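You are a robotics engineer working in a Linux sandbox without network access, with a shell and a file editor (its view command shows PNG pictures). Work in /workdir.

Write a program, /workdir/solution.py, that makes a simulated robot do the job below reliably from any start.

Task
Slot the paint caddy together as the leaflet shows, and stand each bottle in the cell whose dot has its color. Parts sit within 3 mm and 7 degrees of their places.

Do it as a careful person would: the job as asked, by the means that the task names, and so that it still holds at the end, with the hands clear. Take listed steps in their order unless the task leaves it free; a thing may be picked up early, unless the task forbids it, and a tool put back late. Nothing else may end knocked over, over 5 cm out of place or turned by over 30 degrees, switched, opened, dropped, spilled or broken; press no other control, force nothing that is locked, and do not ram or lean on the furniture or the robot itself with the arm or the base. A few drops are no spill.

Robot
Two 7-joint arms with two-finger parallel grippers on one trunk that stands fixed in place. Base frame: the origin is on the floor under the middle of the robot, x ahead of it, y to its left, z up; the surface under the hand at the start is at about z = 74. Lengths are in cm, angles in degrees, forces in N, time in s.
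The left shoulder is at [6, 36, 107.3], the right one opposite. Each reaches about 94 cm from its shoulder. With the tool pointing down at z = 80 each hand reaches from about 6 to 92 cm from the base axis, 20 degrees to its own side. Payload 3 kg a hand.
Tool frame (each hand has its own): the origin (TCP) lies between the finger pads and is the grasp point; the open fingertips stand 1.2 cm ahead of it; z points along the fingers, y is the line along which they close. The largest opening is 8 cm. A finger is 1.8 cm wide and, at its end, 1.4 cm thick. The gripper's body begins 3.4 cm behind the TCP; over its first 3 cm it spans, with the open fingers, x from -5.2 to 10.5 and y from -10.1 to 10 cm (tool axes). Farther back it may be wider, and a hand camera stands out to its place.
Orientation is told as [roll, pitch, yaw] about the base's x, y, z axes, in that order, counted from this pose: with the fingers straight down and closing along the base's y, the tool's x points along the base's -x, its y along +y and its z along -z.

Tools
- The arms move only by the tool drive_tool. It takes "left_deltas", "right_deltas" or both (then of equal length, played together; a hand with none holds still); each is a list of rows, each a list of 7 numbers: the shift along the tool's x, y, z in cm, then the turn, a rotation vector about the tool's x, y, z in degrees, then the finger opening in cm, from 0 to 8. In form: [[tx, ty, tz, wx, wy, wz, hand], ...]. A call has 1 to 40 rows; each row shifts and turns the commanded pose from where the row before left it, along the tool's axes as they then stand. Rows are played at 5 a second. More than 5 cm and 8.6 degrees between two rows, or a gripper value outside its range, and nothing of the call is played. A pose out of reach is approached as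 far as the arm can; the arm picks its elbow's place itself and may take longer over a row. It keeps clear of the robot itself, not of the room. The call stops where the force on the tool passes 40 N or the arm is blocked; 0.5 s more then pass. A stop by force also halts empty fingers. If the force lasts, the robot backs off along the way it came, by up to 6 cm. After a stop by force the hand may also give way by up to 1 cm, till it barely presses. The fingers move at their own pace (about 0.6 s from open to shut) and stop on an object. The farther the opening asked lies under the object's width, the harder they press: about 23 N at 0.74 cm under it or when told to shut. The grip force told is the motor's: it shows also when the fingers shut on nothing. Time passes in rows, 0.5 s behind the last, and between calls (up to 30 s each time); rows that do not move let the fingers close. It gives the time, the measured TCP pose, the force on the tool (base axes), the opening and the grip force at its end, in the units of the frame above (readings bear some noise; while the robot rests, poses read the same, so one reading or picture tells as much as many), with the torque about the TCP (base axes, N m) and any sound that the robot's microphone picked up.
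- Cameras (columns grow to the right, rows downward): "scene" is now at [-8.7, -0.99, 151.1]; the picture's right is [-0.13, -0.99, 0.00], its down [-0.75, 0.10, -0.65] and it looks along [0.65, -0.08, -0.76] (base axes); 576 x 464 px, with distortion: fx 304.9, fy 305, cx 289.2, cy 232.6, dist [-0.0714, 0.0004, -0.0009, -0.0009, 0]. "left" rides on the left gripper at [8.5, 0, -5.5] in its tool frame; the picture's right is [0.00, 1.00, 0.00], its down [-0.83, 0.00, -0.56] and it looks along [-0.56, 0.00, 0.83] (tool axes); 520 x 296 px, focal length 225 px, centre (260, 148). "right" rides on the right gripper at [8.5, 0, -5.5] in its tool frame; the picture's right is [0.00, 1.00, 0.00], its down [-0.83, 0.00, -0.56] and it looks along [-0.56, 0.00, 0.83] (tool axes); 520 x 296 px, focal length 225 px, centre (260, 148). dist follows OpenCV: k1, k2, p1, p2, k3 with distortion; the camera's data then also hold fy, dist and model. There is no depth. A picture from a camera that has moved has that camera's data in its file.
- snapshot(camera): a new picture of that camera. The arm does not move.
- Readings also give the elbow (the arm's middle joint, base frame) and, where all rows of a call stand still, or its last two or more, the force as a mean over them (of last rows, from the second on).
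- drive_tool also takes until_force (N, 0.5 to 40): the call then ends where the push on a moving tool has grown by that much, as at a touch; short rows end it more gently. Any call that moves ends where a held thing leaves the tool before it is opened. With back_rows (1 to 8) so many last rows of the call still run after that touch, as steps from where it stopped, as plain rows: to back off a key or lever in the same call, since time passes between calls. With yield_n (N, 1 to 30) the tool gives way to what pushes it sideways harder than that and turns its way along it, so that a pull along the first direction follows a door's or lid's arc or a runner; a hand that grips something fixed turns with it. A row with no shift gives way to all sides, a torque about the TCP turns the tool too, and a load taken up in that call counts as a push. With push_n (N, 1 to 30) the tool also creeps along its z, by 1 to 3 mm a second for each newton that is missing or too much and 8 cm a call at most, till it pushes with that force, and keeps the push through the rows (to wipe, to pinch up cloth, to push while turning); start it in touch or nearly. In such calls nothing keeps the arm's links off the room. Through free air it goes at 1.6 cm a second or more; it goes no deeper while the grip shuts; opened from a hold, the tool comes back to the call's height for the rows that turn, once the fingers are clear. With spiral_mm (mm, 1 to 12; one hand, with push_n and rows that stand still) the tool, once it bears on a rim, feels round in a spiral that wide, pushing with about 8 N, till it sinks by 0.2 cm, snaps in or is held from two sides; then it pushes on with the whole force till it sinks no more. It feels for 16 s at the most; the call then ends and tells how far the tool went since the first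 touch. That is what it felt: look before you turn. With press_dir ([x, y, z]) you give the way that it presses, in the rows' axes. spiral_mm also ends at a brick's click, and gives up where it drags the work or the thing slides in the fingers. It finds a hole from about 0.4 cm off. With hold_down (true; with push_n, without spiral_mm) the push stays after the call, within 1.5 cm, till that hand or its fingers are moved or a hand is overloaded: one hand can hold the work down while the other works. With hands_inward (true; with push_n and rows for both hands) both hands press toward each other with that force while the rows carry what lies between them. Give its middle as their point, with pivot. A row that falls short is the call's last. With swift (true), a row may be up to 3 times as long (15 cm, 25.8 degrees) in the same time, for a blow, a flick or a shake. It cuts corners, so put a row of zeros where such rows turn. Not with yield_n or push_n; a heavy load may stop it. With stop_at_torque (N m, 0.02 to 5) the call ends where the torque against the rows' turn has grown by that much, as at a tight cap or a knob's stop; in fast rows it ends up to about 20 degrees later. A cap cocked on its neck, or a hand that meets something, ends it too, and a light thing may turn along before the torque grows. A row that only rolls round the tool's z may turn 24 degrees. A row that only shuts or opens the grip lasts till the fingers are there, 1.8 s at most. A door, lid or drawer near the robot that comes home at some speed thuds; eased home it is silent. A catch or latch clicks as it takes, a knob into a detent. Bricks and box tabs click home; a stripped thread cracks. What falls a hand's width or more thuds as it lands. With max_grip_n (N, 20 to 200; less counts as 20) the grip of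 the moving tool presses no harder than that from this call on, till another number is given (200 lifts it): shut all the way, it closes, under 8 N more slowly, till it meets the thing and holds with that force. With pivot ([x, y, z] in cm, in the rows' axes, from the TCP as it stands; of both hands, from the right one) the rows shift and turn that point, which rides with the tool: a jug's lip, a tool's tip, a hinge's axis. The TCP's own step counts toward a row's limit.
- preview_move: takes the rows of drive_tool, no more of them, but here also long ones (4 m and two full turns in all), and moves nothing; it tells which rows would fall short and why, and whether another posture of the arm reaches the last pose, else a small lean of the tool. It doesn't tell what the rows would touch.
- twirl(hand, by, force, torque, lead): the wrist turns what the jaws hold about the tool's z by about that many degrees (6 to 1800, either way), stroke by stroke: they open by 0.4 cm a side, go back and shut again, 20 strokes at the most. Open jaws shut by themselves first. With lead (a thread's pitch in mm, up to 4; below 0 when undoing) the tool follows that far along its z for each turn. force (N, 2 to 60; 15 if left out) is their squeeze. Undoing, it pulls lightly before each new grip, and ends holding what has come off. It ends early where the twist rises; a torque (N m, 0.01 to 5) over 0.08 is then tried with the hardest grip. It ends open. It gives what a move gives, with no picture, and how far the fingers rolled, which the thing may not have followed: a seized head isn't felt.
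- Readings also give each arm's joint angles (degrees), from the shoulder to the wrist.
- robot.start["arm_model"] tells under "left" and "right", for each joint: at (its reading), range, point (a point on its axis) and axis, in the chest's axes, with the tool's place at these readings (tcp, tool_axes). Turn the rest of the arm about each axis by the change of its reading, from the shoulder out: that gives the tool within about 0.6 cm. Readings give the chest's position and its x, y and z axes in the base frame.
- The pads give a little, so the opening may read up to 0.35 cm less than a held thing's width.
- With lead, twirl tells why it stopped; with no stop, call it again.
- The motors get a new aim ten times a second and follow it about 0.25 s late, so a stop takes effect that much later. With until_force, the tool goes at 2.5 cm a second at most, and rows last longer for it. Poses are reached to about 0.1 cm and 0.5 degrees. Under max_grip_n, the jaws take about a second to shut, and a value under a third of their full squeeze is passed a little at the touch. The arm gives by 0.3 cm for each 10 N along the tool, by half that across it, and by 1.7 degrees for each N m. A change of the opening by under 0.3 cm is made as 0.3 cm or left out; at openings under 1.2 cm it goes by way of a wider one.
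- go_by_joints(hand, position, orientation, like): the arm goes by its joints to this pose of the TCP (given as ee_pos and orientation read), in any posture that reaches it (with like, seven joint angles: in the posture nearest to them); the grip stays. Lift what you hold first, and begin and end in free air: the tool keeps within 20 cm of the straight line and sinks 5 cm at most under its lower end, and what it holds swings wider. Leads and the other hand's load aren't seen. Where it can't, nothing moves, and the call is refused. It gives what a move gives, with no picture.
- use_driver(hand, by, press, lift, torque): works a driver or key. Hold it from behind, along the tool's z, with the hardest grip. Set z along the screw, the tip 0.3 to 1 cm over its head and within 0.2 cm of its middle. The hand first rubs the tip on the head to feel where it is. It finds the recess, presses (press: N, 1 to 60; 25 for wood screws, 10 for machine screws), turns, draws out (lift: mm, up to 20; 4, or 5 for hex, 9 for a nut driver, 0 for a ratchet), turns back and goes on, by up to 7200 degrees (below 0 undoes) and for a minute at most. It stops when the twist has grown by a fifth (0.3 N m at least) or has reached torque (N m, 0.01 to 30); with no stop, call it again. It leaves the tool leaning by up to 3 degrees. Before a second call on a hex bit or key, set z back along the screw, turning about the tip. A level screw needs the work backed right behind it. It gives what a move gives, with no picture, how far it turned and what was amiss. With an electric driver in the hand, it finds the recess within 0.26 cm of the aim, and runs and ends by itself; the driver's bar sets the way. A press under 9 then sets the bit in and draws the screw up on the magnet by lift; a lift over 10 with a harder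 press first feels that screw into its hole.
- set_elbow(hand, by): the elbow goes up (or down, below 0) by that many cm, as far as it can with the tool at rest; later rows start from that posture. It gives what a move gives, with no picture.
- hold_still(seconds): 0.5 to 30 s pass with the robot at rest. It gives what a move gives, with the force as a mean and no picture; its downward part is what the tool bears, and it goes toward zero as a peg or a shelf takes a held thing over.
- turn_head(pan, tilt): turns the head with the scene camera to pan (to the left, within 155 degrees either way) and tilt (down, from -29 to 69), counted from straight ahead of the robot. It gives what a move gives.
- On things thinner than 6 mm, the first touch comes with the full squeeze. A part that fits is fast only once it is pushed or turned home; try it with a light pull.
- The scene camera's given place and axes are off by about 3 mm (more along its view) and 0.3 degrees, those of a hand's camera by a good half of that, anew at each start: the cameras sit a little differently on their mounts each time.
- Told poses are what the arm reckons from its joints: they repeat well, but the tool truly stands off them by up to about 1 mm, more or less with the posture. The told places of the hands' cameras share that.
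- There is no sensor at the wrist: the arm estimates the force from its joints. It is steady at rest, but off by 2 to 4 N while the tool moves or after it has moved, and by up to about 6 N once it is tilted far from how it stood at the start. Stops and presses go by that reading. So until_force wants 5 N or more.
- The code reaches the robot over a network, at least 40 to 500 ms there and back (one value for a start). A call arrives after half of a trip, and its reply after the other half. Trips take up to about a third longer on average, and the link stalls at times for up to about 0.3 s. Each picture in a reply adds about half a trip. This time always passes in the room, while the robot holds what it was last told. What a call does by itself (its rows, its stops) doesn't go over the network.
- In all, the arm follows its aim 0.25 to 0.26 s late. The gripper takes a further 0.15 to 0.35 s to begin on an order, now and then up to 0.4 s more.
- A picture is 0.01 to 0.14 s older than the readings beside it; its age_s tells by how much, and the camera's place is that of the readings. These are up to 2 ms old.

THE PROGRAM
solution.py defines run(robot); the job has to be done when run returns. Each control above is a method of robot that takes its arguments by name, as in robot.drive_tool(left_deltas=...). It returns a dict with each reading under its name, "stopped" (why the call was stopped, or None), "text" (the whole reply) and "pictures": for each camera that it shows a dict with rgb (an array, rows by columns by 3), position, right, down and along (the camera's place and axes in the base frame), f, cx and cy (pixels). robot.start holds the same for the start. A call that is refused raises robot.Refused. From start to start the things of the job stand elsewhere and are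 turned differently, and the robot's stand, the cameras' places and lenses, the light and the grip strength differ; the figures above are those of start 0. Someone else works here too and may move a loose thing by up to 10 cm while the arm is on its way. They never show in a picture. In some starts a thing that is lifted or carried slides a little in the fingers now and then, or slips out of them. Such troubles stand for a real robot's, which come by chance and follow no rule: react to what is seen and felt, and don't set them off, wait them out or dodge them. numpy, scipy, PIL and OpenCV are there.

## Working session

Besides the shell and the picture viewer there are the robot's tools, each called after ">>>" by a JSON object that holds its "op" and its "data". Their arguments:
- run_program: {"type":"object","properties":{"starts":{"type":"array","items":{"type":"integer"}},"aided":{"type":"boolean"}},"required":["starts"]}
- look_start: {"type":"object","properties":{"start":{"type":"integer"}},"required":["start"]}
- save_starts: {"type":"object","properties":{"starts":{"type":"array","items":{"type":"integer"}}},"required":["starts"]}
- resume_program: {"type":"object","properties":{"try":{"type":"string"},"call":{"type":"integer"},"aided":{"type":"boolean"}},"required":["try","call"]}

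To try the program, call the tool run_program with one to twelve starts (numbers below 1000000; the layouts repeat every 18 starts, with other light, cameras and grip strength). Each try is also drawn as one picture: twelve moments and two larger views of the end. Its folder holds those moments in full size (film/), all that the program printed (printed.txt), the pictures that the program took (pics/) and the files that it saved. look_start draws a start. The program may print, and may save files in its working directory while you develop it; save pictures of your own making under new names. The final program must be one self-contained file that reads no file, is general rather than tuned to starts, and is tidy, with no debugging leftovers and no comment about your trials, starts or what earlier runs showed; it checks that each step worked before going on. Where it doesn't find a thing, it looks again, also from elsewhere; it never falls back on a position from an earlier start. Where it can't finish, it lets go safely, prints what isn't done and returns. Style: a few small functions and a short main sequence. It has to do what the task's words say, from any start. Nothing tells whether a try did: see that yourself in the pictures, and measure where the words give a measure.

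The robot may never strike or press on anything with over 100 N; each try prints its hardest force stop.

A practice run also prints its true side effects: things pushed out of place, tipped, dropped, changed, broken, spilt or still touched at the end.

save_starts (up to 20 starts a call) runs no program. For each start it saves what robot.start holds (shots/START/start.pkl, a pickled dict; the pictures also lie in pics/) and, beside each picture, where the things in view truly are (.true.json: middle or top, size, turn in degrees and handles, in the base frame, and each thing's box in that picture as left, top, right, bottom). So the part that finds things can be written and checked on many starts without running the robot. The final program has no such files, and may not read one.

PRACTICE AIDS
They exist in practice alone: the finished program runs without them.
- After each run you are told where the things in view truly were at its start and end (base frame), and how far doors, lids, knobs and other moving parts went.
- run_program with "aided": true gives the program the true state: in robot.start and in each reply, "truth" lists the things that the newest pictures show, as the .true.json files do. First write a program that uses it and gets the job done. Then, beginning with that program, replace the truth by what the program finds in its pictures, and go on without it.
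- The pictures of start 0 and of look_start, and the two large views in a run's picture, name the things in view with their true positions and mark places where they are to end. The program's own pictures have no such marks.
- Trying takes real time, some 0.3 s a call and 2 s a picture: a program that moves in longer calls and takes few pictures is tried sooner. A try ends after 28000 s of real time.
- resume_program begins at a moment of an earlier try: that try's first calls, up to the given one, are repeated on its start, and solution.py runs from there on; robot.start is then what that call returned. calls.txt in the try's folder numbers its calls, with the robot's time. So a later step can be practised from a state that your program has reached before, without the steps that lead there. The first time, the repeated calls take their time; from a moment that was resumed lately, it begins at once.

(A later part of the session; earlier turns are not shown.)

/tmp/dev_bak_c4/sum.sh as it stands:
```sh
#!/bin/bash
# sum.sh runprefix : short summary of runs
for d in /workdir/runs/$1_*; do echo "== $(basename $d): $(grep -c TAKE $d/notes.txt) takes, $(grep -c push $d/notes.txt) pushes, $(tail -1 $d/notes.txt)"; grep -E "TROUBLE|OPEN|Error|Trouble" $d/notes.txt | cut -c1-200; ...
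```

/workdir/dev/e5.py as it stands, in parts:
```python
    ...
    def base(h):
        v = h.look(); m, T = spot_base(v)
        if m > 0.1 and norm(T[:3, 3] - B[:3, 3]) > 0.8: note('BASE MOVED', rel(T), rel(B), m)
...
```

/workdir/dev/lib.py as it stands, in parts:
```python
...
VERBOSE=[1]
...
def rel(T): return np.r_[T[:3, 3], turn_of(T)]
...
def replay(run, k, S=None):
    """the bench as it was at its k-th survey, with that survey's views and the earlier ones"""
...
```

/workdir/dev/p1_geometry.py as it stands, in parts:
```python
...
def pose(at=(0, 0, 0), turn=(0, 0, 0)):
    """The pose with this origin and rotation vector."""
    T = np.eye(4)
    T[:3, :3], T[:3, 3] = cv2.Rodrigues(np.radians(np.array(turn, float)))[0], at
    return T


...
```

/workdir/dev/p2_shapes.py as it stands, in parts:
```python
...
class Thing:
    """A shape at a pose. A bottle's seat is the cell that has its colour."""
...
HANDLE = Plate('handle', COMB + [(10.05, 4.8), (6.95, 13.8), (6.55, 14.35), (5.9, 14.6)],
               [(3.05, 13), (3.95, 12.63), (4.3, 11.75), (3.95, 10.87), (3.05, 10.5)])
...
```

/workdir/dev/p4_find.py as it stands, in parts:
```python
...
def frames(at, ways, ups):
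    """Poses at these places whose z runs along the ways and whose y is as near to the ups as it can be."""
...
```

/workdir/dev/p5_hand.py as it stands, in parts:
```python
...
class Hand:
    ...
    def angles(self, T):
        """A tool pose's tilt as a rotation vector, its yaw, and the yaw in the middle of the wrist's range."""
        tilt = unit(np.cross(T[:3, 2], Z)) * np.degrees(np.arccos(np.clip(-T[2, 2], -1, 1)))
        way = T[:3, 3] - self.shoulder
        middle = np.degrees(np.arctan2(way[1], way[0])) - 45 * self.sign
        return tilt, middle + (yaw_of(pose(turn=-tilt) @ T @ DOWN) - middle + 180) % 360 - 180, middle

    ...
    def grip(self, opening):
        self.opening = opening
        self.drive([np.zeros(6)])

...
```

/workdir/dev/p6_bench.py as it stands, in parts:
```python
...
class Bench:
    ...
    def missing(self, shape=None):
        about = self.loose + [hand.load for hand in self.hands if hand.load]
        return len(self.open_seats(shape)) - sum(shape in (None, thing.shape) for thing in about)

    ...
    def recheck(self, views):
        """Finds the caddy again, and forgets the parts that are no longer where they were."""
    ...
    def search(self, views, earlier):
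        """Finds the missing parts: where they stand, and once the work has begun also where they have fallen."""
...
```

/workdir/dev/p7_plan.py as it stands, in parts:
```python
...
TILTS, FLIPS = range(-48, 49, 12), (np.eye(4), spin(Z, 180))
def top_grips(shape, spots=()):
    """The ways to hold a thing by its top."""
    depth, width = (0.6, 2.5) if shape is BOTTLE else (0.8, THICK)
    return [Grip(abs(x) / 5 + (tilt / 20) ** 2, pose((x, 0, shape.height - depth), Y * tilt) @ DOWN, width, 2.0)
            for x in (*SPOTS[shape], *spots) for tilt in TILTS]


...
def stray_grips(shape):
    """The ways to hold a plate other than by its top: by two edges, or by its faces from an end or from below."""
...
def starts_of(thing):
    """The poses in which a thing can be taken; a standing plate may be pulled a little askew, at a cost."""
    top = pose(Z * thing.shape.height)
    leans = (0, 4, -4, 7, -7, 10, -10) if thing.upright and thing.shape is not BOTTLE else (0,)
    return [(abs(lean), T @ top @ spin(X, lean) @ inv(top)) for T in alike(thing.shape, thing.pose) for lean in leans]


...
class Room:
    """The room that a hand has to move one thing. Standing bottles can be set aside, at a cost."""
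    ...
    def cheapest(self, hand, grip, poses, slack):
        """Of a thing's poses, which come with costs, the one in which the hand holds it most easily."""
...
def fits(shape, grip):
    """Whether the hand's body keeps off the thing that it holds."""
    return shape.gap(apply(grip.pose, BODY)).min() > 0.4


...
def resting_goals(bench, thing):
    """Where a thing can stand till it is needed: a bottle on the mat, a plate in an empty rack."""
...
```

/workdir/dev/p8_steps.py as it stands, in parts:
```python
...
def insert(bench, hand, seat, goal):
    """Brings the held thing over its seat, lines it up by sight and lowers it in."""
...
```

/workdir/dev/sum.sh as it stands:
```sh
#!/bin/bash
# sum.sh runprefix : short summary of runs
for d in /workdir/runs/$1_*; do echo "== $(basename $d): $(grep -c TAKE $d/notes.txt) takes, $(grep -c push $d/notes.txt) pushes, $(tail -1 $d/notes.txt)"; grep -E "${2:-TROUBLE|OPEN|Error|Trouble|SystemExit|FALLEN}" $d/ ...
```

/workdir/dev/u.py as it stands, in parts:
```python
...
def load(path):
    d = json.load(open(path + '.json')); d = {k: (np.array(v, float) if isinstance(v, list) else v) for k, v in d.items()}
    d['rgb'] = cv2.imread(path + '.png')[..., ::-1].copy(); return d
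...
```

>>> {"op": "run_program", "data": {"starts": [61,62,66,68,69,70,75,78,79,80], "aided": true}}

```text
start 61: the program ran to its end; ended at 1727 s after 833 calls; force stops 0; side effects: none; picture: runs/018_start61/film.png
truly, at the start (base frame, cm): short caddy divider middle [66.7, 13.5, 77.7], turned 0.0 degrees; short caddy divider middle [81.7, 13.5, 77.7], turned 0.0 degrees; short caddy divider middle [66.7, 18.0, 77.7], turned 0.0 degrees; short caddy divider middle [81.7, 18.0, 77.7], turned 0.0 degrees; short caddy divider middle [66.7, 22.5, 77.7], turned 0.0 degrees; short caddy divider middle [81.7, 22.5, 77.7], turned 0.0 degrees; long caddy side middle [74.9, 27.0, 77.3], turned 0.0 degrees; long caddy side middle [74.9, 31.5, 77.3], turned 0.0 degrees; caddy handle panel middle [87.4, -8.0, 82.2], turned -90.0 degrees; sealed red acrylic bottle middle [58.5, -1.2, 79.9], turned -16.0 degrees; sealed orange acrylic bottle middle [69.1, -29.3, 79.9], turned 126.0 degrees; sealed yellow acrylic bottle middle [76.1, -52.1, 75.7], turned -177.0 degrees; sealed green acrylic bottle middle [65.8, -43.5, 79.9], turned 86.0 degrees; sealed teal acrylic bottle middle [87.9, -26.5, 79.9], turned -11.0 degrees; sealed blue acrylic bottle middle [63.9, -16.0, 79.9], turned -163.0 degrees; sealed purple acrylic bottle middle [80.8, -22.7, 79.9], turned -59.0 degrees
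truly, at the end (base frame, cm): short caddy divider middle [75.2, -7.3, 78.3], turned -1.0 degrees; short caddy divider middle [75.1, -11.7, 78.3], turned -1.0 degrees; short caddy divider middle [75.4, 1.5, 78.3], turned -1.0 degrees; short caddy divider middle [75.3, -2.9, 78.3], turned -1.0 degrees; short caddy divider middle [75.6, 10.3, 78.3], turned -1.0 degrees; short caddy divider middle [75.5, 5.9, 78.3], turned -1.0 degrees; long caddy side middle [79.7, -0.8, 78.7], turned -91.0 degrees; long caddy side middle [71.0, -0.6, 78.7], turned -91.0 degrees; caddy handle panel middle [72.7, 4.5, 81.4], turned -89.0 degrees; sealed red acrylic bottle middle [58.5, -1.2, 79.9], turned -16.0 degrees; sealed orange acrylic bottle middle [69.1, -29.3, 79.9], turned 126.0 degrees; sealed yellow acrylic bottle middle [76.1, -52.1, 75.7], turned -177.0 degrees; sealed green acrylic bottle middle [65.8, -43.5, 79.9], turned 86.0 degrees; sealed teal acrylic bottle middle [87.9, -26.5, 79.9], turned -11.0 degrees; sealed blue acrylic bottle middle [82.4, -37.0, 79.9], turned 167.0 degrees; sealed purple acrylic bottle middle [80.8, -22.7, 79.9], turned -59.0 degrees
Not done: still to go into the caddy are {'divider': 4, 'handle': 1, 'bottle': 10}
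The last troubles: the caddy is not where it was; the caddy is not where it was; the caddy is not where it was

start 62: the program ran to its end; ended at 3005 s after 1347 calls; force stops 0; side effects: none; picture: runs/018_start62/film.png
truly, at the start (base frame, cm): short caddy divider middle [51.7, 13.5, 77.7], turned 0.0 degrees; short caddy divider middle [66.7, 13.5, 77.7], turned 0.0 degrees; short caddy divider middle [51.7, 18.0, 77.7], turned 0.0 degrees; short caddy divider middle [66.7, 18.0, 77.7], turned 0.0 degrees; short caddy divider middle [51.7, 22.5, 77.7], turned 0.0 degrees; short caddy divider middle [66.7, 22.5, 77.7], turned 0.0 degrees; long caddy side middle [59.9, 27.0, 77.3], turned 0.0 degrees; long caddy side middle [59.9, 31.5, 77.3], turned 0.0 degrees; caddy handle panel middle [72.4, -8.0, 82.2], turned -90.0 degrees; sealed red acrylic bottle middle [56.7, -34.2, 79.9], turned -179.0 degrees; sealed orange acrylic bottle middle [48.9, -26.8, 79.9], turned 110.0 degrees; sealed yellow acrylic bottle middle [49.1, -52.8, 75.7], turned 177.0 degrees; sealed green acrylic bottle middle [65.2, -44.7, 79.9], turned -30.0 degrees; sealed teal acrylic bottle middle [73.9, -33.0, 79.9], turned 58.0 degrees; sealed blue acrylic bottle middle [70.4, -27.0, 79.9], turned -67.0 degrees; sealed purple acrylic bottle middle [66.6, -37.8, 79.9], turned 86.0 degrees
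truly, at the end (base frame, cm): short caddy divider middle [59.4, -11.6, 78.3], turned 180.0 degrees; short caddy divider middle [59.4, -16.0, 78.3], turned 0.0 degrees; short caddy divider middle [59.5, -2.8, 78.3], turned 0.0 degrees; short caddy divider middle [59.5, -7.2, 78.3], turned 0.0 degrees; short caddy divider middle [59.6, 6.0, 78.3], turned 0.0 degrees; short caddy divider middle [59.5, 1.6, 78.3], turned 0.0 degrees; long caddy side middle [63.9, -5.0, 78.7], turned 90.0 degrees; long caddy side middle [55.1, -5.0, 78.7], turned -91.0 degrees; caddy handle panel middle [59.5, -5.0, 83.6], turned -90.0 degrees; sealed red acrylic bottle middle [57.3, 3.9, 81.3], turned -119.0 degrees; sealed orange acrylic bottle middle [57.4, -0.6, 81.3], turned -130.0 degrees; sealed yellow acrylic bottle middle [57.4, -5.1, 81.3], turned 54.0 degrees; sealed green acrylic bottle middle [57.3, -9.4, 81.3], turned -60.0 degrees; sealed teal acrylic bottle middle [57.2, -13.7, 81.3], turned 178.0 degrees; sealed blue acrylic bottle middle [70.2, -9.9, 78.5], turned -83.0 degrees; sealed purple acrylic bottle middle [61.8, -0.7, 81.3], turned 25.0 degrees
Not done: still to go into the caddy are {'bottle': 1}
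The last troubles: no bottle can be found; no bottle can be found; no bottle can be found

start 66: the program ran to its end; ended at 2682 s after 1178 calls; force stops 0; side effects: none; picture: runs/018_start66/film.png
truly, at the start (base frame, cm): short caddy divider middle [56.7, 23.5, 77.7], turned 0.0 degrees; short caddy divider middle [71.7, 23.5, 77.7], turned 0.0 degrees; short caddy divider middle [56.7, 28.0, 77.7], turned 0.0 degrees; short caddy divider middle [71.7, 28.0, 77.7], turned 0.0 degrees; short caddy divider middle [56.7, 32.5, 77.7], turned 0.0 degrees; short caddy divider middle [71.7, 32.5, 77.7], turned 0.0 degrees; long caddy side middle [64.9, 37.0, 77.3], turned 0.0 degrees; long caddy side middle [64.9, 41.5, 77.3], turned 0.0 degrees; caddy handle panel middle [77.4, 2.0, 82.2], turned -90.0 degrees; sealed red acrylic bottle middle [51.3, 12.8, 79.9], turned 120.0 degrees; sealed orange acrylic bottle middle [52.7, -12.3, 79.9], turned 8.0 degrees; sealed yellow acrylic bottle middle [60.0, -28.0, 79.9], turned -33.0 degrees; sealed green acrylic bottle middle [52.7, -31.8, 79.9], turned 97.0 degrees; sealed teal acrylic bottle middle [68.9, -27.9, 79.9], turned 90.0 degrees; sealed blue acrylic bottle middle [86.4, -22.0, 75.7], turned 90.0 degrees; sealed purple acrylic bottle middle [74.6, -15.2, 79.9], turned -164.0 degrees
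truly, at the end (base frame, cm): short caddy divider middle [64.6, -6.2, 78.3], turned 0.0 degrees; short caddy divider middle [64.6, -1.8, 78.3], turned 0.0 degrees; short caddy divider middle [64.5, 7.0, 78.3], turned 0.0 degrees; short caddy divider middle [64.6, 2.6, 78.3], turned 0.0 degrees; short caddy divider middle [64.5, 15.8, 78.3], turned -180.0 degrees; short caddy divider middle [64.5, 11.4, 78.3], turned -180.0 degrees; long caddy side middle [68.9, 4.8, 78.7], turned 90.0 degrees; long caddy side middle [60.2, 4.8, 78.7], turned -90.0 degrees; caddy handle panel middle [64.5, 4.8, 83.6], turned -90.0 degrees; sealed red acrylic bottle middle [62.4, 13.4, 81.3], turned 30.0 degrees; sealed orange acrylic bottle middle [62.5, 9.1, 81.3], turned 94.0 degrees; sealed yellow acrylic bottle middle [62.5, 4.8, 81.3], turned -92.0 degrees; sealed green acrylic bottle middle [62.5, 0.4, 81.3], turned 67.0 degrees; sealed teal acrylic bottle middle [62.4, -4.0, 81.3], turned -150.0 degrees; sealed blue acrylic bottle middle [66.8, 13.6, 81.3], turned 46.0 degrees; sealed purple acrylic bottle middle [66.8, 9.1, 81.3], turned 137.0 degrees
The caddy is built, and each bottle stands in the cell of its colour.

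start 68: the program ran to its end; ended at 1227 s after 688 calls; force stops 0; side effects: none; picture: runs/018_start68/film.png
truly, at the start (base frame, cm): short caddy divider middle [51.7, 28.5, 77.7], turned 0.0 degrees; short caddy divider middle [66.7, 28.5, 77.7], turned 0.0 degrees; short caddy divider middle [51.7, 33.0, 77.7], turned 0.0 degrees; short caddy divider middle [66.7, 33.0, 77.7], turned 0.0 degrees; short caddy divider middle [51.7, 37.5, 77.7], turned 0.0 degrees; short caddy divider middle [66.7, 37.5, 77.7], turned 0.0 degrees; long caddy side middle [59.9, 42.0, 77.3], turned 0.0 degrees; long caddy side middle [59.9, 46.5, 77.3], turned 0.0 degrees; caddy handle panel middle [72.4, 7.0, 82.2], turned -90.0 degrees; sealed red acrylic bottle middle [44.4, -2.9, 79.9], turned 168.0 degrees; sealed orange acrylic bottle middle [49.4, -9.0, 79.9], turned -86.0 degrees; sealed yellow acrylic bottle middle [62.2, -26.2, 79.9], turned 160.0 degrees; sealed green acrylic bottle middle [51.3, -24.1, 79.9], turned 178.0 degrees; sealed teal acrylic bottle middle [62.8, -17.3, 79.9], turned 72.0 degrees; sealed blue acrylic bottle middle [72.2, -10.9, 79.9], turned -17.0 degrees; sealed purple acrylic bottle middle [43.5, 6.0, 79.9], turned 117.0 degrees
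truly, at the end (base frame, cm): short caddy divider middle [59.7, 3.4, 78.3], turned 0.0 degrees; short caddy divider middle [59.7, -1.0, 78.3], turned 0.0 degrees; short caddy divider middle [59.7, 12.2, 78.3], turned 0.0 degrees; short caddy divider middle [59.7, 7.8, 78.3], turned 0.0 degrees; short caddy divider middle [59.7, 21.0, 78.3], turned 0.0 degrees; short caddy divider middle [59.7, 16.6, 78.3], turned 0.0 degrees; long caddy side middle [64.1, 10.0, 78.7], turned -90.0 degrees; long caddy side middle [55.2, 10.0, 78.7], turned -90.0 degrees; caddy handle panel middle [59.7, 10.0, 83.6], turned -90.0 degrees; sealed red acrylic bottle middle [57.5, 18.8, 81.3], turned -132.0 degrees; sealed orange acrylic bottle middle [57.5, 14.4, 81.3], turned 4.0 degrees; sealed yellow acrylic bottle middle [57.5, 10.2, 81.3], turned 101.0 degrees; sealed green acrylic bottle middle [57.6, 5.6, 81.3], turned 119.0 degrees; sealed teal acrylic bottle middle [57.5, 1.3, 81.3], turned 162.0 degrees; sealed blue acrylic bottle middle [60.5, 34.8, 76.6], turned -6.0 degrees; sealed purple acrylic bottle middle [62.0, 14.4, 81.3], turned -153.0 degrees
Not done: still to go into the caddy are {'bottle': 1}
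The last troubles: no bottle can be reached; no bottle can be reached; no bottle can be reached

start 69: the program ran to its end; ended at 1792 s after 995 calls; force stops 0; side effects: none; picture: runs/018_start69/film.png
truly, at the start (base frame, cm): short caddy divider middle [51.7, 18.5, 77.7], turned 0.0 degrees; short caddy divider middle [66.7, 18.5, 77.7], turned 0.0 degrees; short caddy divider middle [51.7, 23.0, 77.7], turned 0.0 degrees; short caddy divider middle [66.7, 23.0, 77.7], turned 0.0 degrees; short caddy divider middle [51.7, 27.5, 77.7], turned 0.0 degrees; short caddy divider middle [66.7, 27.5, 77.7], turned 0.0 degrees; long caddy side middle [59.9, 32.0, 77.3], turned 0.0 degrees; long caddy side middle [59.9, 36.5, 77.3], turned 0.0 degrees; caddy handle panel middle [72.4, -3.0, 82.2], turned -90.0 degrees; sealed red acrylic bottle middle [48.0, 5.1, 79.9], turned -162.0 degrees; sealed orange acrylic bottle middle [49.4, -19.0, 79.9], turned -86.0 degrees; sealed yellow acrylic bottle middle [64.0, -43.8, 79.0], turned 167.0 degrees; sealed green acrylic bottle middle [49.7, -37.6, 79.9], turned 30.0 degrees; sealed teal acrylic bottle middle [47.6, -25.3, 79.9], turned -64.0 degrees; sealed blue acrylic bottle middle [71.1, -19.5, 79.9], turned 76.0 degrees; sealed purple acrylic bottle middle [82.5, -30.9, 75.7], turned -88.0 degrees
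truly, at the end (base frame, cm): short caddy divider middle [59.4, -6.6, 78.3], turned 0.0 degrees; short caddy divider middle [59.4, -11.0, 78.3], turned 0.0 degrees; short caddy divider middle [59.4, 2.2, 78.3], turned 180.0 degrees; short caddy divider middle [59.4, -2.2, 78.3], turned 0.0 degrees; short caddy divider middle [59.4, 11.0, 78.3], turned 0.0 degrees; short caddy divider middle [59.4, 6.6, 78.3], turned 180.0 degrees; long caddy side middle [63.9, 0.0, 78.7], turned 90.0 degrees; long caddy side middle [55.0, 0.0, 78.7], turned -90.0 degrees; caddy handle panel middle [59.4, 0.1, 83.6], turned -90.0 degrees; sealed red acrylic bottle middle [57.1, 8.8, 81.3], turned 26.0 degrees; sealed orange acrylic bottle middle [57.4, 4.4, 81.3], turned 153.0 degrees; sealed yellow acrylic bottle middle [57.3, 0.0, 81.3], turned 136.0 degrees; sealed green acrylic bottle middle [57.3, -4.4, 81.3], turned -1.0 degrees; sealed teal acrylic bottle middle [57.2, -8.8, 81.3], turned 86.0 degrees; sealed blue acrylic bottle middle [61.7, 8.9, 81.3], turned 15.0 degrees; sealed purple acrylic bottle middle [61.8, 4.4, 81.3], turned -10.0 degrees
The caddy is built, and each bottle stands in the cell of its colour.

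start 70: the program ran to its end; ended at 1855 s after 1032 calls; force stops 0; side effects: none; picture: runs/018_start70/film.png
truly, at the start (base frame, cm): short caddy divider middle [46.7, 13.5, 77.7], turned 0.0 degrees; short caddy divider middle [61.7, 13.5, 77.7], turned 0.0 degrees; short caddy divider middle [46.7, 18.0, 77.7], turned 0.0 degrees; short caddy divider middle [61.7, 18.0, 77.7], turned 0.0 degrees; short caddy divider middle [46.7, 22.5, 77.7], turned 0.0 degrees; short caddy divider middle [61.7, 22.5, 77.7], turned 0.0 degrees; long caddy side middle [54.9, 27.0, 77.3], turned 0.0 degrees; long caddy side middle [54.9, 31.5, 77.3], turned 0.0 degrees; caddy handle panel middle [67.4, -8.0, 82.2], turned -90.0 degrees; sealed red acrylic bottle middle [39.4, -31.5, 79.9], turned 99.0 degrees; sealed orange acrylic bottle middle [43.7, -23.1, 79.9], turned -27.0 degrees; sealed yellow acrylic bottle middle [55.5, -40.5, 79.9], turned 180.0 degrees; sealed green acrylic bottle middle [47.1, -42.3, 79.9], turned 40.0 degrees; sealed teal acrylic bottle middle [64.9, -35.7, 79.9], turned 1.0 degrees; sealed blue acrylic bottle middle [65.4, -27.0, 79.9], turned -67.0 degrees; sealed purple acrylic bottle middle [40.0, -7.4, 79.9], turned -43.0 degrees
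truly, at the end (base frame, cm): short caddy divider middle [54.4, -11.6, 78.3], turned 0.0 degrees; short caddy divider middle [54.4, -16.0, 78.3], turned -180.0 degrees; short caddy divider middle [54.4, -2.8, 78.3], turned 0.0 degrees; short caddy divider middle [54.4, -7.2, 78.3], turned 0.0 degrees; short caddy divider middle [54.4, 6.0, 78.3], turned 0.0 degrees; short caddy divider middle [54.4, 1.6, 78.3], turned 0.0 degrees; long caddy side middle [58.8, -5.0, 78.7], turned -90.0 degrees; long caddy side middle [50.0, -5.0, 78.7], turned -90.0 degrees; caddy handle panel middle [54.4, -5.0, 83.6], turned -90.0 degrees; sealed red acrylic bottle middle [52.0, 3.7, 81.3], turned -104.0 degrees; sealed orange acrylic bottle middle [52.2, -0.6, 81.3], turned 62.0 degrees; sealed yellow acrylic bottle middle [52.4, -5.1, 81.3], turned 150.0 degrees; sealed green acrylic bottle middle [52.3, -9.5, 81.3], turned -20.0 degrees; sealed teal acrylic bottle middle [52.3, -13.9, 81.3], turned 1.0 degrees; sealed blue acrylic bottle middle [56.6, 3.8, 81.3], turned -65.0 degrees; sealed purple acrylic bottle middle [56.6, -0.6, 81.3], turned -133.0 degrees
The caddy is built, and each bottle stands in the cell of its colour.

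start 75: the program ran to its end; ended at 1631 s after 825 calls; force stops 0; side effects: none; picture: runs/018_start75/film.png
truly, at the start (base frame, cm): short caddy divider middle [61.7, 8.5, 77.7], turned 0.0 degrees; short caddy divider middle [76.7, 8.5, 77.7], turned 0.0 degrees; short caddy divider middle [61.7, 13.0, 77.7], turned 0.0 degrees; short caddy divider middle [76.7, 13.0, 77.7], turned 0.0 degrees; short caddy divider middle [61.7, 17.5, 77.7], turned 0.0 degrees; short caddy divider middle [76.7, 17.5, 77.7], turned 0.0 degrees; long caddy side middle [69.9, 22.0, 77.3], turned 0.0 degrees; long caddy side middle [69.9, 26.5, 77.3], turned 0.0 degrees; caddy handle panel middle [82.4, -13.0, 82.2], turned -90.0 degrees; sealed red acrylic bottle middle [55.9, -28.8, 79.9], turned -66.0 degrees; sealed orange acrylic bottle middle [58.4, -22.5, 79.9], turned 30.0 degrees; sealed yellow acrylic bottle middle [81.5, -45.6, 79.9], turned -132.0 degrees; sealed green acrylic bottle middle [68.3, -54.0, 79.0], turned -95.0 degrees; sealed teal acrylic bottle middle [80.4, -39.2, 79.9], turned -96.0 degrees; sealed blue acrylic bottle middle [80.9, -30.6, 79.9], turned 52.0 degrees; sealed purple acrylic bottle middle [72.9, -40.3, 79.9], turned 29.0 degrees
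truly, at the end (base frame, cm): short caddy divider middle [69.7, -16.6, 78.3], turned -180.0 degrees; short caddy divider middle [69.7, -21.0, 78.3], turned 180.0 degrees; short caddy divider middle [69.7, -7.8, 78.3], turned 0.0 degrees; short caddy divider middle [69.7, -12.2, 78.3], turned 0.0 degrees; short caddy divider middle [69.7, 1.0, 78.3], turned 0.0 degrees; short caddy divider middle [69.7, -3.4, 78.3], turned -180.0 degrees; long caddy side middle [74.1, -10.0, 78.7], turned 90.0 degrees; long caddy side middle [65.3, -10.0, 78.7], turned -90.0 degrees; caddy handle panel middle [69.7, -10.0, 83.6], turned -90.0 degrees; sealed red acrylic bottle middle [67.5, -1.3, 81.3], turned 24.0 degrees; sealed orange acrylic bottle middle [67.4, -5.5, 81.3], turned 150.0 degrees; sealed yellow acrylic bottle middle [67.5, -9.9, 81.3], turned -162.0 degrees; sealed green acrylic bottle middle [67.5, -14.4, 81.3], turned -125.0 degrees; sealed teal acrylic bottle middle [67.6, -18.7, 81.3], turned -125.0 degrees; sealed blue acrylic bottle middle [71.9, -1.2, 81.3], turned 22.0 degrees; sealed purple acrylic bottle middle [71.9, -5.6, 81.3], turned 138.0 degrees
The caddy is built, and each bottle stands in the cell of its colour.

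start 78: the program ran to its end; ended at 1842 s after 919 calls; force stops 0; side effects: none; picture: runs/018_start78/film.png
truly, at the start (base frame, cm): short caddy divider middle [51.7, 8.5, 77.7], turned 0.0 degrees; short caddy divider middle [66.7, 8.5, 77.7], turned 0.0 degrees; short caddy divider middle [51.7, 13.0, 77.7], turned 0.0 degrees; short caddy divider middle [66.7, 13.0, 77.7], turned 0.0 degrees; short caddy divider middle [51.7, 17.5, 77.7], turned 0.0 degrees; short caddy divider middle [66.7, 17.5, 77.7], turned 0.0 degrees; long caddy side middle [59.9, 22.0, 77.3], turned 0.0 degrees; long caddy side middle [59.9, 26.5, 77.3], turned 0.0 degrees; caddy handle panel middle [72.4, -13.0, 82.2], turned -90.0 degrees; sealed red acrylic bottle middle [47.2, -39.2, 79.9], turned -167.0 degrees; sealed orange acrylic bottle middle [49.4, -29.0, 79.9], turned -86.0 degrees; sealed yellow acrylic bottle middle [49.3, -56.2, 79.0], turned -54.0 degrees; sealed green acrylic bottle middle [77.1, -43.3, 79.0], turned 168.0 degrees; sealed teal acrylic bottle middle [58.2, -42.5, 79.9], turned 75.0 degrees; sealed blue acrylic bottle middle [71.9, -34.0, 79.9], turned -170.0 degrees; sealed purple acrylic bottle middle [63.4, -36.2, 79.9], turned -51.0 degrees
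truly, at the end (base frame, cm): short caddy divider middle [59.5, -16.6, 78.3], turned 0.0 degrees; short caddy divider middle [59.5, -21.0, 78.3], turned 0.0 degrees; short caddy divider middle [59.4, -7.8, 78.3], turned 0.0 degrees; short caddy divider middle [59.5, -12.2, 78.3], turned 0.0 degrees; short caddy divider middle [59.4, 1.0, 78.3], turned 0.0 degrees; short caddy divider middle [59.4, -3.4, 78.3], turned 0.0 degrees; long caddy side middle [63.9, -10.0, 78.7], turned -90.0 degrees; long caddy side middle [55.0, -10.0, 78.7], turned -90.0 degrees; caddy handle panel middle [59.4, -9.9, 83.6], turned -90.0 degrees; sealed red acrylic bottle middle [57.2, -1.2, 81.3], turned -46.0 degrees; sealed orange acrylic bottle middle [57.1, -5.6, 81.3], turned 33.0 degrees; sealed yellow acrylic bottle middle [57.4, -10.0, 81.3], turned -84.0 degrees; sealed green acrylic bottle middle [57.2, -14.5, 81.3], turned -119.0 degrees; sealed teal acrylic bottle middle [57.3, -18.8, 81.3], turned -165.0 degrees; sealed blue acrylic bottle middle [61.6, -1.2, 81.3], turned 130.0 degrees; sealed purple acrylic bottle middle [61.8, -5.5, 81.3], turned -81.0 degrees
The caddy is built, and each bottle stands in the cell of its colour.

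start 79: the program ran to its end; ended at 1754 s after 870 calls; force stops 0; side effects: none; picture: runs/018_start79/film.png
truly, at the start (base frame, cm): short caddy divider middle [66.7, 13.5, 77.7], turned 0.0 degrees; short caddy divider middle [81.7, 13.5, 77.7], turned 0.0 degrees; short caddy divider middle [66.7, 18.0, 77.7], turned 0.0 degrees; short caddy divider middle [81.7, 18.0, 77.7], turned 0.0 degrees; short caddy divider middle [66.7, 22.5, 77.7], turned 0.0 degrees; short caddy divider middle [81.7, 22.5, 77.7], turned 0.0 degrees; long caddy side middle [74.9, 27.0, 77.3], turned 0.0 degrees; long caddy side middle [74.9, 31.5, 77.3], turned 0.0 degrees; caddy handle panel middle [87.4, -8.0, 82.2], turned -90.0 degrees; sealed red acrylic bottle middle [58.5, -1.2, 79.9], turned -16.0 degrees; sealed orange acrylic bottle middle [69.1, -29.3, 79.9], turned 126.0 degrees; sealed yellow acrylic bottle middle [76.1, -52.1, 75.7], turned -177.0 degrees; sealed green acrylic bottle middle [65.8, -43.5, 79.9], turned 86.0 degrees; sealed teal acrylic bottle middle [87.9, -26.5, 79.9], turned -11.0 degrees; sealed blue acrylic bottle middle [63.9, -16.0, 79.9], turned -163.0 degrees; sealed purple acrylic bottle middle [80.8, -22.7, 79.9], turned -59.0 degrees
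truly, at the end (base frame, cm): short caddy divider middle [74.3, -11.5, 78.3], turned 0.0 degrees; short caddy divider middle [74.4, -15.9, 78.3], turned 0.0 degrees; short caddy divider middle [74.3, -7.1, 78.3], turned 0.0 degrees; short caddy divider middle [74.3, -2.7, 78.3], turned 0.0 degrees; short caddy divider middle [74.2, 1.7, 78.3], turned 0.0 degrees; short caddy divider middle [74.2, 6.1, 78.3], turned 0.0 degrees; long caddy side middle [78.6, -4.9, 78.7], turned -90.0 degrees; long caddy side middle [69.8, -5.0, 78.7], turned 90.0 degrees; caddy handle panel middle [74.3, -4.9, 83.6], turned -89.0 degrees; sealed red acrylic bottle middle [72.1, 3.9, 81.3], turned -135.0 degrees; sealed orange acrylic bottle middle [72.2, -0.5, 81.3], turned 94.0 degrees; sealed yellow acrylic bottle middle [72.2, -5.0, 81.3], turned -138.0 degrees; sealed green acrylic bottle middle [72.2, -9.3, 81.3], turned 57.0 degrees; sealed teal acrylic bottle middle [72.1, -13.7, 81.3], turned 49.0 degrees; sealed blue acrylic bottle middle [76.3, 3.9, 81.3], turned 168.0 degrees; sealed purple acrylic bottle middle [76.5, -0.6, 81.3], turned -118.0 degrees
The caddy is built, and each bottle stands in the cell of its colour.

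start 80: the program ran to its end; ended at 1474 s after 840 calls; force stops 0; side effects: none; picture: runs/018_start80/film.png
truly, at the start (base frame, cm): short caddy divider middle [51.7, 13.5, 77.7], turned 0.0 degrees; short caddy divider middle [66.7, 13.5, 77.7], turned 0.0 degrees; short caddy divider middle [51.7, 18.0, 77.7], turned 0.0 degrees; short caddy divider middle [66.7, 18.0, 77.7], turned 0.0 degrees; short caddy divider middle [51.7, 22.5, 77.7], turned 0.0 degrees; short caddy divider middle [66.7, 22.5, 77.7], turned 0.0 degrees; long caddy side middle [59.9, 27.0, 77.3], turned 0.0 degrees; long caddy side middle [59.9, 31.5, 77.3], turned 0.0 degrees; caddy handle panel middle [72.4, -8.0, 82.2], turned -90.0 degrees; sealed red acrylic bottle middle [56.7, -34.2, 79.9], turned -179.0 degrees; sealed orange acrylic bottle middle [48.9, -26.8, 79.9], turned 110.0 degrees; sealed yellow acrylic bottle middle [49.1, -52.8, 75.7], turned 177.0 degrees; sealed green acrylic bottle middle [65.2, -44.7, 79.9], turned -30.0 degrees; sealed teal acrylic bottle middle [73.9, -33.0, 79.9], turned 58.0 degrees; sealed blue acrylic bottle middle [70.4, -27.0, 79.9], turned -67.0 degrees; sealed purple acrylic bottle middle [66.6, -37.8, 79.9], turned 86.0 degrees
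truly, at the end (base frame, cm): short caddy divider middle [59.4, -11.6, 78.3], turned 0.0 degrees; short caddy divider middle [59.4, -16.0, 78.3], turned 0.0 degrees; short caddy divider middle [59.3, -7.2, 78.3], turned 0.0 degrees; short caddy divider middle [59.3, -2.8, 78.3], turned 0.0 degrees; short caddy divider middle [59.3, 1.6, 78.3], turned 0.0 degrees; short caddy divider middle [59.3, 6.0, 78.3], turned 0.0 degrees; long caddy side middle [63.8, -5.0, 78.7], turned -90.0 degrees; long caddy side middle [54.9, -5.0, 78.7], turned -90.0 degrees; caddy handle panel middle [59.4, -4.9, 83.6], turned -90.0 degrees; sealed red acrylic bottle middle [57.0, 3.8, 81.3], turned -89.0 degrees; sealed orange acrylic bottle middle [57.1, -0.6, 81.3], turned -130.0 degrees; sealed yellow acrylic bottle middle [57.3, -5.0, 81.3], turned 51.0 degrees; sealed green acrylic bottle middle [57.1, -9.5, 81.3], turned 91.0 degrees; sealed teal acrylic bottle middle [57.3, -13.8, 81.3], turned 43.0 degrees; sealed blue acrylic bottle middle [61.5, 3.9, 81.3], turned -127.0 degrees; sealed purple acrylic bottle middle [61.7, -0.5, 81.3], turned 56.0 degrees
The caddy is built, and each bottle stands in the cell of its colour.
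```

```bash
cd /workdir; bash dev/sum.sh 018 "TROUBLE|Error|SystemExit|CLEAR|DRAG|hidden" 110 | grep -v slipped | awk '!s[$0]++' | head -60; grep -c -E "leant|meet" runs/018_*/moves.txt | tr '\n' ' '; grep -c elbow runs/018_*/notes.txt | cut -d: -f2 | tr '\n' ' '
```

```text
== 018_start61: 13 takes, 8 pushes, [833 1727] wall 1053 cpu 197
[448 964] DRAG handle [-4.18 -0.56  5.15] by [ 2.74 20.82  0.  ] left [ -0.   0.   0. -90.]
[489 1077] TROUBLE the caddy is not where it was
[525 1146] TROUBLE the caddy is not where it was
[564 1218] TROUBLE the caddy is not where it was
[602 1290] TROUBLE the caddy is not where it was
[638 1358] TROUBLE the caddy is not where it was
[674 1427] TROUBLE the caddy is not where it was
[712 1499] TROUBLE the caddy is not where it was
[750 1570] TROUBLE the caddy is not where it was
[789 1642] TROUBLE the caddy is not where it was
[827 1713] TROUBLE the caddy is not where it was
== 018_start62: 30 takes, 20 pushes, [1347 3005] wall 1838 cpu 510
[601 1252] TROUBLE the bottle is not where it was
[703 1474] TROUBLE the bottle is not where it was
[814 1758] TROUBLE the bottle is not where it was
[1098 2414] TROUBLE no bottle can be found
[1216 2668] TROUBLE no bottle can be found
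[1340 2963] TROUBLE no bottle can be found
== 018_start66: 31 takes, 20 pushes, [1178 2682] wall 1502 cpu 190
[371 838] DRAG side [ 0.92 18.24  0.21] by [-13.49  10.35   0.  ] left [ -0.   0.   0. -90.]
[408 941] DRAG side [ 0.98 18.36  0.2 ] by [-13.49  10.35   0.  ] left [ -0.   0.   0. -90.]
[448 1033] DRAG side [ 0.93 18.13  0.18] by [-13.49  10.35   0.  ] left [ -0.   0.   0. -90.]
[557 1321] TROUBLE the right hand was stopped on its way
[773 1805] TROUBLE the left hand did not get where it should
[1063 2430] TROUBLE the hand met something on its way to the bottle
== 018_start68: 22 takes, 24 pushes, [688 1227] wall 840 cpu 93
[598 1079] TROUBLE no bottle can be reached
[639 1147] TROUBLE no bottle can be reached
[681 1214] TROUBLE no bottle can be reached
== 018_start69: 29 takes, 23 pushes, [995 1792] wall 1127 cpu 134
== 018_start70: 32 takes, 20 pushes, [1032 1855] wall 1153 cpu 140
[158 288] TROUBLE the left hand was stopped on its way
[218 408] TROUBLE the right hand did not get where it should
== 018_start75: 25 takes, 21 pushes, [825 1631] wall 988 cpu 103
[403 833] TROUBLE the right hand did not get where it should
[409 841] TROUBLE the right hand did not get where it should
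[415 849] TROUBLE the right hand did not get where it should
== 018_start78: 23 takes, 19 pushes, [919 1842] wall 1295 cpu 301
[389 769] TROUBLE no handle can be found
[515 1050] TROUBLE no handle can be found
== 018_start79: 29 takes, 19 pushes, [870 1754] wall 1118 cpu 138
[392 769] DRAG side [-1.37 26.41  0.41] by [-13.86   5.74   0.  ] left [ -0.  -0.   0. -60.]
[430 885] TROUBLE the right hand did not get where it should
== 018_start80: 30 takes, 19 pushes, [840 1474] wall 985 cpu 114
[720 1271] TROUBLE the bottle is not where it was
runs/018_start61/moves.txt:0 runs/018_start62/moves.txt:0 runs/018_start66/moves.txt:0 runs/018_start68/moves.txt:0 runs/018_start69/moves.txt:0 runs/018_start70/moves.txt:0 runs/018_start75/moves.txt:3 runs/018_start78/moves.txt:0 runs/018_start79/moves.txt:1 runs/018_start80/moves.txt:0 91 237 169 77 182 172 84 153 68 131 
```

```bash
cd /workdir && python3 - <<'E'
from PIL import Image
import glob
ims=[Image.open(sorted(glob.glob(f'runs/018_start{s}/film/*'))[-1]).crop((70,0,570,400)) for s in (61,62,68)]
im = Image.new('RGB', (1500, 400))
for i,a in enumerate(ims): im.paste(a,(500*i,0))
im.save('v/a.png')
E
```

```text
(no output)
```

View /workdir/v/a.png

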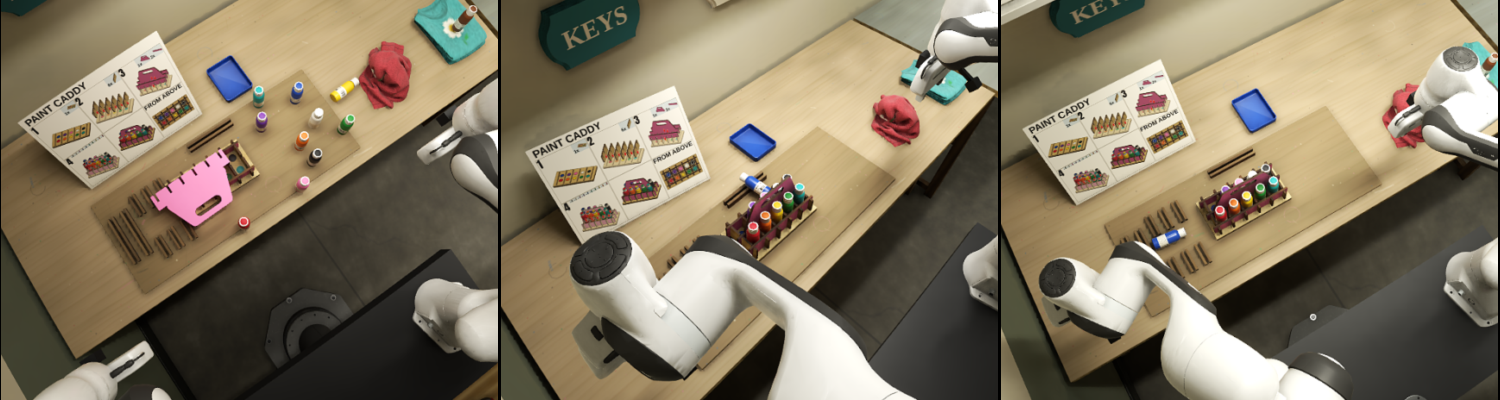

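```bash
cd /workdir && grep -v elbow runs/018_start61/notes.txt | awk -F'[][ ]' '$2>=415 && $2<=490' | cut -c1-170; python3 - <<'E'
import pickle
for s in (61,62,68,66,78): print(s,[d['n'] for d in pickle.load(open(f'/workdir/runs/018_start{s}/dumps.pkl','rb'))])
E
grep -v elbow runs/018_start62/notes.txt | awk -F'[][ ]' '$2>=555 && $2<=705' | grep -E "found|accept|TAKE|seen|TROUBLE|FORCED" | cut -c1-170
```

```text
[417 879]   caddy [ 0.01  0.    0.02  0.05 -0.12 -0.03] 0.68 n 9281
[417 879] loose b0.78 b0.79 b0.77 b0.80 b0.78 b0.75 b0.72 b0.67 b0.76 b0.56 h0.71 d0.34
[417 879] seats 0.55 0.57 0.70 0.58
[417 879] accept divider 0.20 0.20 0.17
[417 879] accept divider 0.35 0.31 0.30
[417 879] paints [(1, 6, -18), (5, -16, 4), (6, -5, -24), (8, -9, -38), (4, -12, -24), (2, -16, -17), (9, 13, -22), (7, 2, -47), (0, 8, -32), (3, -2, -32)] [0.1  0.04 0.0
[448 964]   caddy [-0.   -0.    0.03  0.09 -0.04  0.02] 0.68 n 13763
[448 964] loose b0.78 b0.78 b0.78 b0.80 b0.80 b0.76 b0.71 b0.68 b0.76 b0.56 h0.69 d0.29
[448 964] seats 0.54 0.57 0.71 0.58
[448 964] accept divider 0.19 0.17 0.16
[448 964] accept divider 0.29 0.29 0.28
[448 964] paints [(1, 6, -18), (5, -16, 4), (6, -5, -24), (8, -9, -38), (4, -12, -24), (2, -16, -17), (9, 13, -22), (7, 2, -47), (0, 8, -32), (3, -2, -32)] [0.12 0.04 0.0
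[448 964] DRAG handle [-4.18 -0.56  5.15] by [ 2.74 20.82  0.  ] left [ -0.   0.   0. -90.]
[455 1018]   dragged [ 0.22  0.28 -0.48] [0.5, -2.7, 1.7] None
[489 1077]   caddy [-0.05  0.02  0.32  0.13  0.03 -0.04] 0.12 n 4611
[489 1077]   caddy [ 0.06 -0.03  0.11  0.48 -0.02  0.37] 0.17 n 7753
[489 1077] TROUBLE the caddy is not where it was
61 [63, 212, 258, 385, 417, 448, 489, 525, 564, 602, 638, 674, 712, 750, 789, 827]
62 [75, 149, 205, 353, 427, 594, 650, 692, 741, 773, 808, 854, 888, 923, 1136, 1174, 1216, 1264, 1301, 1340]
68 [67, 143, 350, 503, 639, 681]
66 [62, 106, 208, 253, 371, 408, 448, 490, 541, 606, 690, 828, 947, 1102, 1177]
78 [69, 133, 309, 346, 389, 436, 477, 515, 555, 609, 843, 918]
[558 1145] FORCED DROP 0.8995651312042632 [66.19, -10.32, 98.48]
[558 1150] TROUBLE the bottle slipped out of the fingers
[594 1222] accept bottle 0.27 0.26 0.25
[594 1222] accept bottle 0.27 0.26 0.25
[594 1222]   found bottle 0.43 [12.44 -4.26  2.15] [ 0.41 -0.26 -0.87] [ 0.53  0.85 -0.01] err [1.53 0.32 0.03] tilt 84
[594 1222] accept bottle *0.43 0.38 0.32 0.30
[594 1222] TAKE bottle FALLEN [12.3  -4.42  2.15] right cost 12.7 grip [  -0.    0.    4.  140.   -0. -113.] 3.4 pick [ 43.  27.  -0. 135.] put [ 0. 12. -0.  0.] 76.6
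[601 1252]   seen [ 0.06 -0.07 -0.05 -0.99  0.07 -1.74] 0.10 err [1.47 0.38 0.05] tilt 84
[601 1252] TROUBLE the bottle is not where it was
[650 1338] accept bottle 0.25 0.24 0.23
[650 1338] accept bottle 0.26 0.25 0.24
[650 1338] accept bottle 0.31 0.28 0.26
[692 1428] accept bottle 0.25 0.24 0.23
[692 1428] accept bottle 0.26 0.25 0.24
[692 1428]   found bottle 0.37 [21.63 10.53 -0.25] [ 0.18  0.98 -0.06] [-0.98  0.18  0.01] 
[692 1428] accept bottle *0.37 0.35 0.33 0.32
[692 1428] TAKE bottle FALLEN [21.48 10.37 -0.24] left cost 14.9 grip [  -0.    0.    4.  127.   -0. -127.] 3.4 pick [  -5.   -9.    0. -100.] put [ 0.  0. -0.  0.] 76.6
[703 1474]   seen [ 0.04  0.09 -0.02  0.72  2.15  0.05] 0.12 
[703 1474] TROUBLE the bottle is not where it was
```

```bash
cd /workdir && cat > dev/t_s4.py <<'E'
import sys; sys.path.insert(0,'dev')
from lib import *
VERBOSE[0]=0
for a in sys.argv[1:]:
    run,k=a.split(':'); b,V,E=replay(run,int(k)); t=time.time()
    b.recheck(V); b.search(V,E); print(a,'%.1fs'%(time.time()-t),'missing',b.missing())
    for th in b.loose:
        if th.fallen or not th.upright:
            print(th.shape.name,th.middle-b.base[:3,3],th.pose[:3,2],th.pose[:3,1])
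            for f in (plan_righting,plan_drag):
                t=time.time()
                try:
                    P=f(b,th)
                    if f is plan_drag: print('  drag',P.hand.side,'%.1f'%P.cost,(P.goal-P.start)[:3,3],np.hstack(P.hand.angles(P.start)[:2]).round())
                    else:
                        for w in P: print('  ',w.hand.side,'%.1f'%w.cost,rel(w.grip.pose).round(1),w.grip.width,w.grip.sink,'from',np.hstack(w.hand.angles(w.start@w.grip.pose)[:2]).round(),'to',np.hstack(w.hand.angles(w.goal@w.grip.pose)[:2]).round(),'%.1fs'%(time.time()-t))
                except NoWay as e: print('  ',e,'%.1fs'%(time.time()-t))
E
python3 dev/t_s4.py 018_start61:3 018_start68:4; grep -v elbow runs/018_start61/notes.txt | awk -F'[][ ]' '$2>=340 && $2<=386' | grep -E "found|accept|TAKE|seen|TROUBLE|FORCED|seats" | cut -c1-170
```

```text
018_start61:3 35.0s missing 3
bottle [  1.71 -46.95  -0.51] [ 0.06 -1.    0.  ] [ 1.    0.06 -0.  ]
   no hand can move the bottle as it should 0.5s
   the bottle does not lie flat 0.0s
handle [-4.18 -0.55  5.12] [-1.  0. -0.] [-0. -0.  1.]
   no hand can pick the fallen handle up 0.2s
  drag left -3.0 [-2.74 20.82  0.  ] [ -0.   0.   0. -90.]
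divider [16.69 -0.79  1.76] [ 0.14  0.98 -0.14] [0.68 0.01 0.74]
   no hand can pick the fallen divider up 0.6s
   the divider does not lie flat 0.0s
018_start68:4 2.0s missing 0
bottle [ 0.78 24.93  0.43] [-0.11 -0.99 -0.  ] [ 0.99 -0.11 -0.01]
   no hand can move the bottle as it should 0.6s
   the bottle does not lie flat 0.0s
[342 706]   seen [ 0.25 -0.11  0.03  0.    0.   -0.19] 0.55 err [-0.14 -0.33  0.1 ] tilt 0
[348 714] FORCED DROP 0.7657975243998091 [74.66, -9.6, 97.23]
[348 719] TROUBLE the handle slipped out of the fingers
[385 790] seats 0.34 0.17 0.16 0.15 0.17 0.39 0.69 0.24
[385 790] accept handle 0.11 0.10 0.09
[385 790] accept divider 0.18 0.17 0.16
[385 790]   found handle 0.69 [-4.16 -0.62  5.3 ] [-1.  0. -0.] [-0. -0.  1.] err [ 0.   -0.03  0.07] tilt 90
[385 790]   found divider 0.38 [16.71 -0.86  1.94] [ 0.14  0.98 -0.14] [0.68 0.01 0.74] 
[385 790] accept handle *0.69 0.68 *0.38 0.37 0.36
```

```bash
cd /workdir && cat > dev/t_s5.py <<'E'
import sys; sys.path.insert(0,'dev')
from lib import *
VERBOSE[0]=0
b,V,E=replay('018_start61',3)
plate=Thing(HANDLE,frames(np.array([b.base[:3,3]+(-4.18+7.3,-0.55,5.12)]),np.array([-1.,0,0]),Z)[0],True); b.loose.append(plate)
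shape, room = plate.shape, Room(b, plate)
starts, goals = starts_of(plate), resting_goals(b, plate)
print('goals',len(goals))
firsts = [(round(grip.cost + cost,1), hand.side, rel(grip.pose).round(1),grip.width) for grip in stray_grips(shape) if fits(shape, grip)
              for hand in b.hands for cost, start in [room.cheapest(hand, grip, starts, grip.slack)] if cost<np.inf]
print(len(firsts)); [print(f) for f in sorted(firsts,key=cost_of)[:6]]
seconds = [(round(grip.cost + cost,1), hand.side, rel(grip.pose).round(1)) for top in top_grips(shape) for flip in FLIPS
               for grip in [top._replace(pose=top.pose @ flip)] if fits(shape, grip)
               for hand in b.hands for cost, goal in [room.cheapest(hand, grip, goals, 0.6)] if cost<np.inf]
print(len(seconds)); [print(f) for f in sorted(seconds,key=cost_of)[:6]]
E
python3 dev/t_s5.py
```

```text
goals 2
52
(np.float64(1.7), 'right', array([ 0. ,  0.4, 13.8, 90. ,  0. ,  0. ]), 1.6)
(np.float64(1.7), 'right', array([ 2. ,  0.4, 13.8, 90. ,  0. ,  0. ]), 1.6)
(np.float64(1.8), 'left', array([   0. ,    0.4,   13.8,    0. , -127.3,  127.3]), 1.6)
(np.float64(1.8), 'left', array([   2. ,    0.4,   13.8,    0. , -127.3,  127.3]), 1.6)
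(np.float64(2.9), 'right', array([  0.2,   0.4,  13.8,  88.6, -18.8, -18.8]), 1.6)
(np.float64(3.1), 'right', array([  2.2,   0.4,  13.8,  88.6, -18.8, -18.8]), 1.6)
0
```

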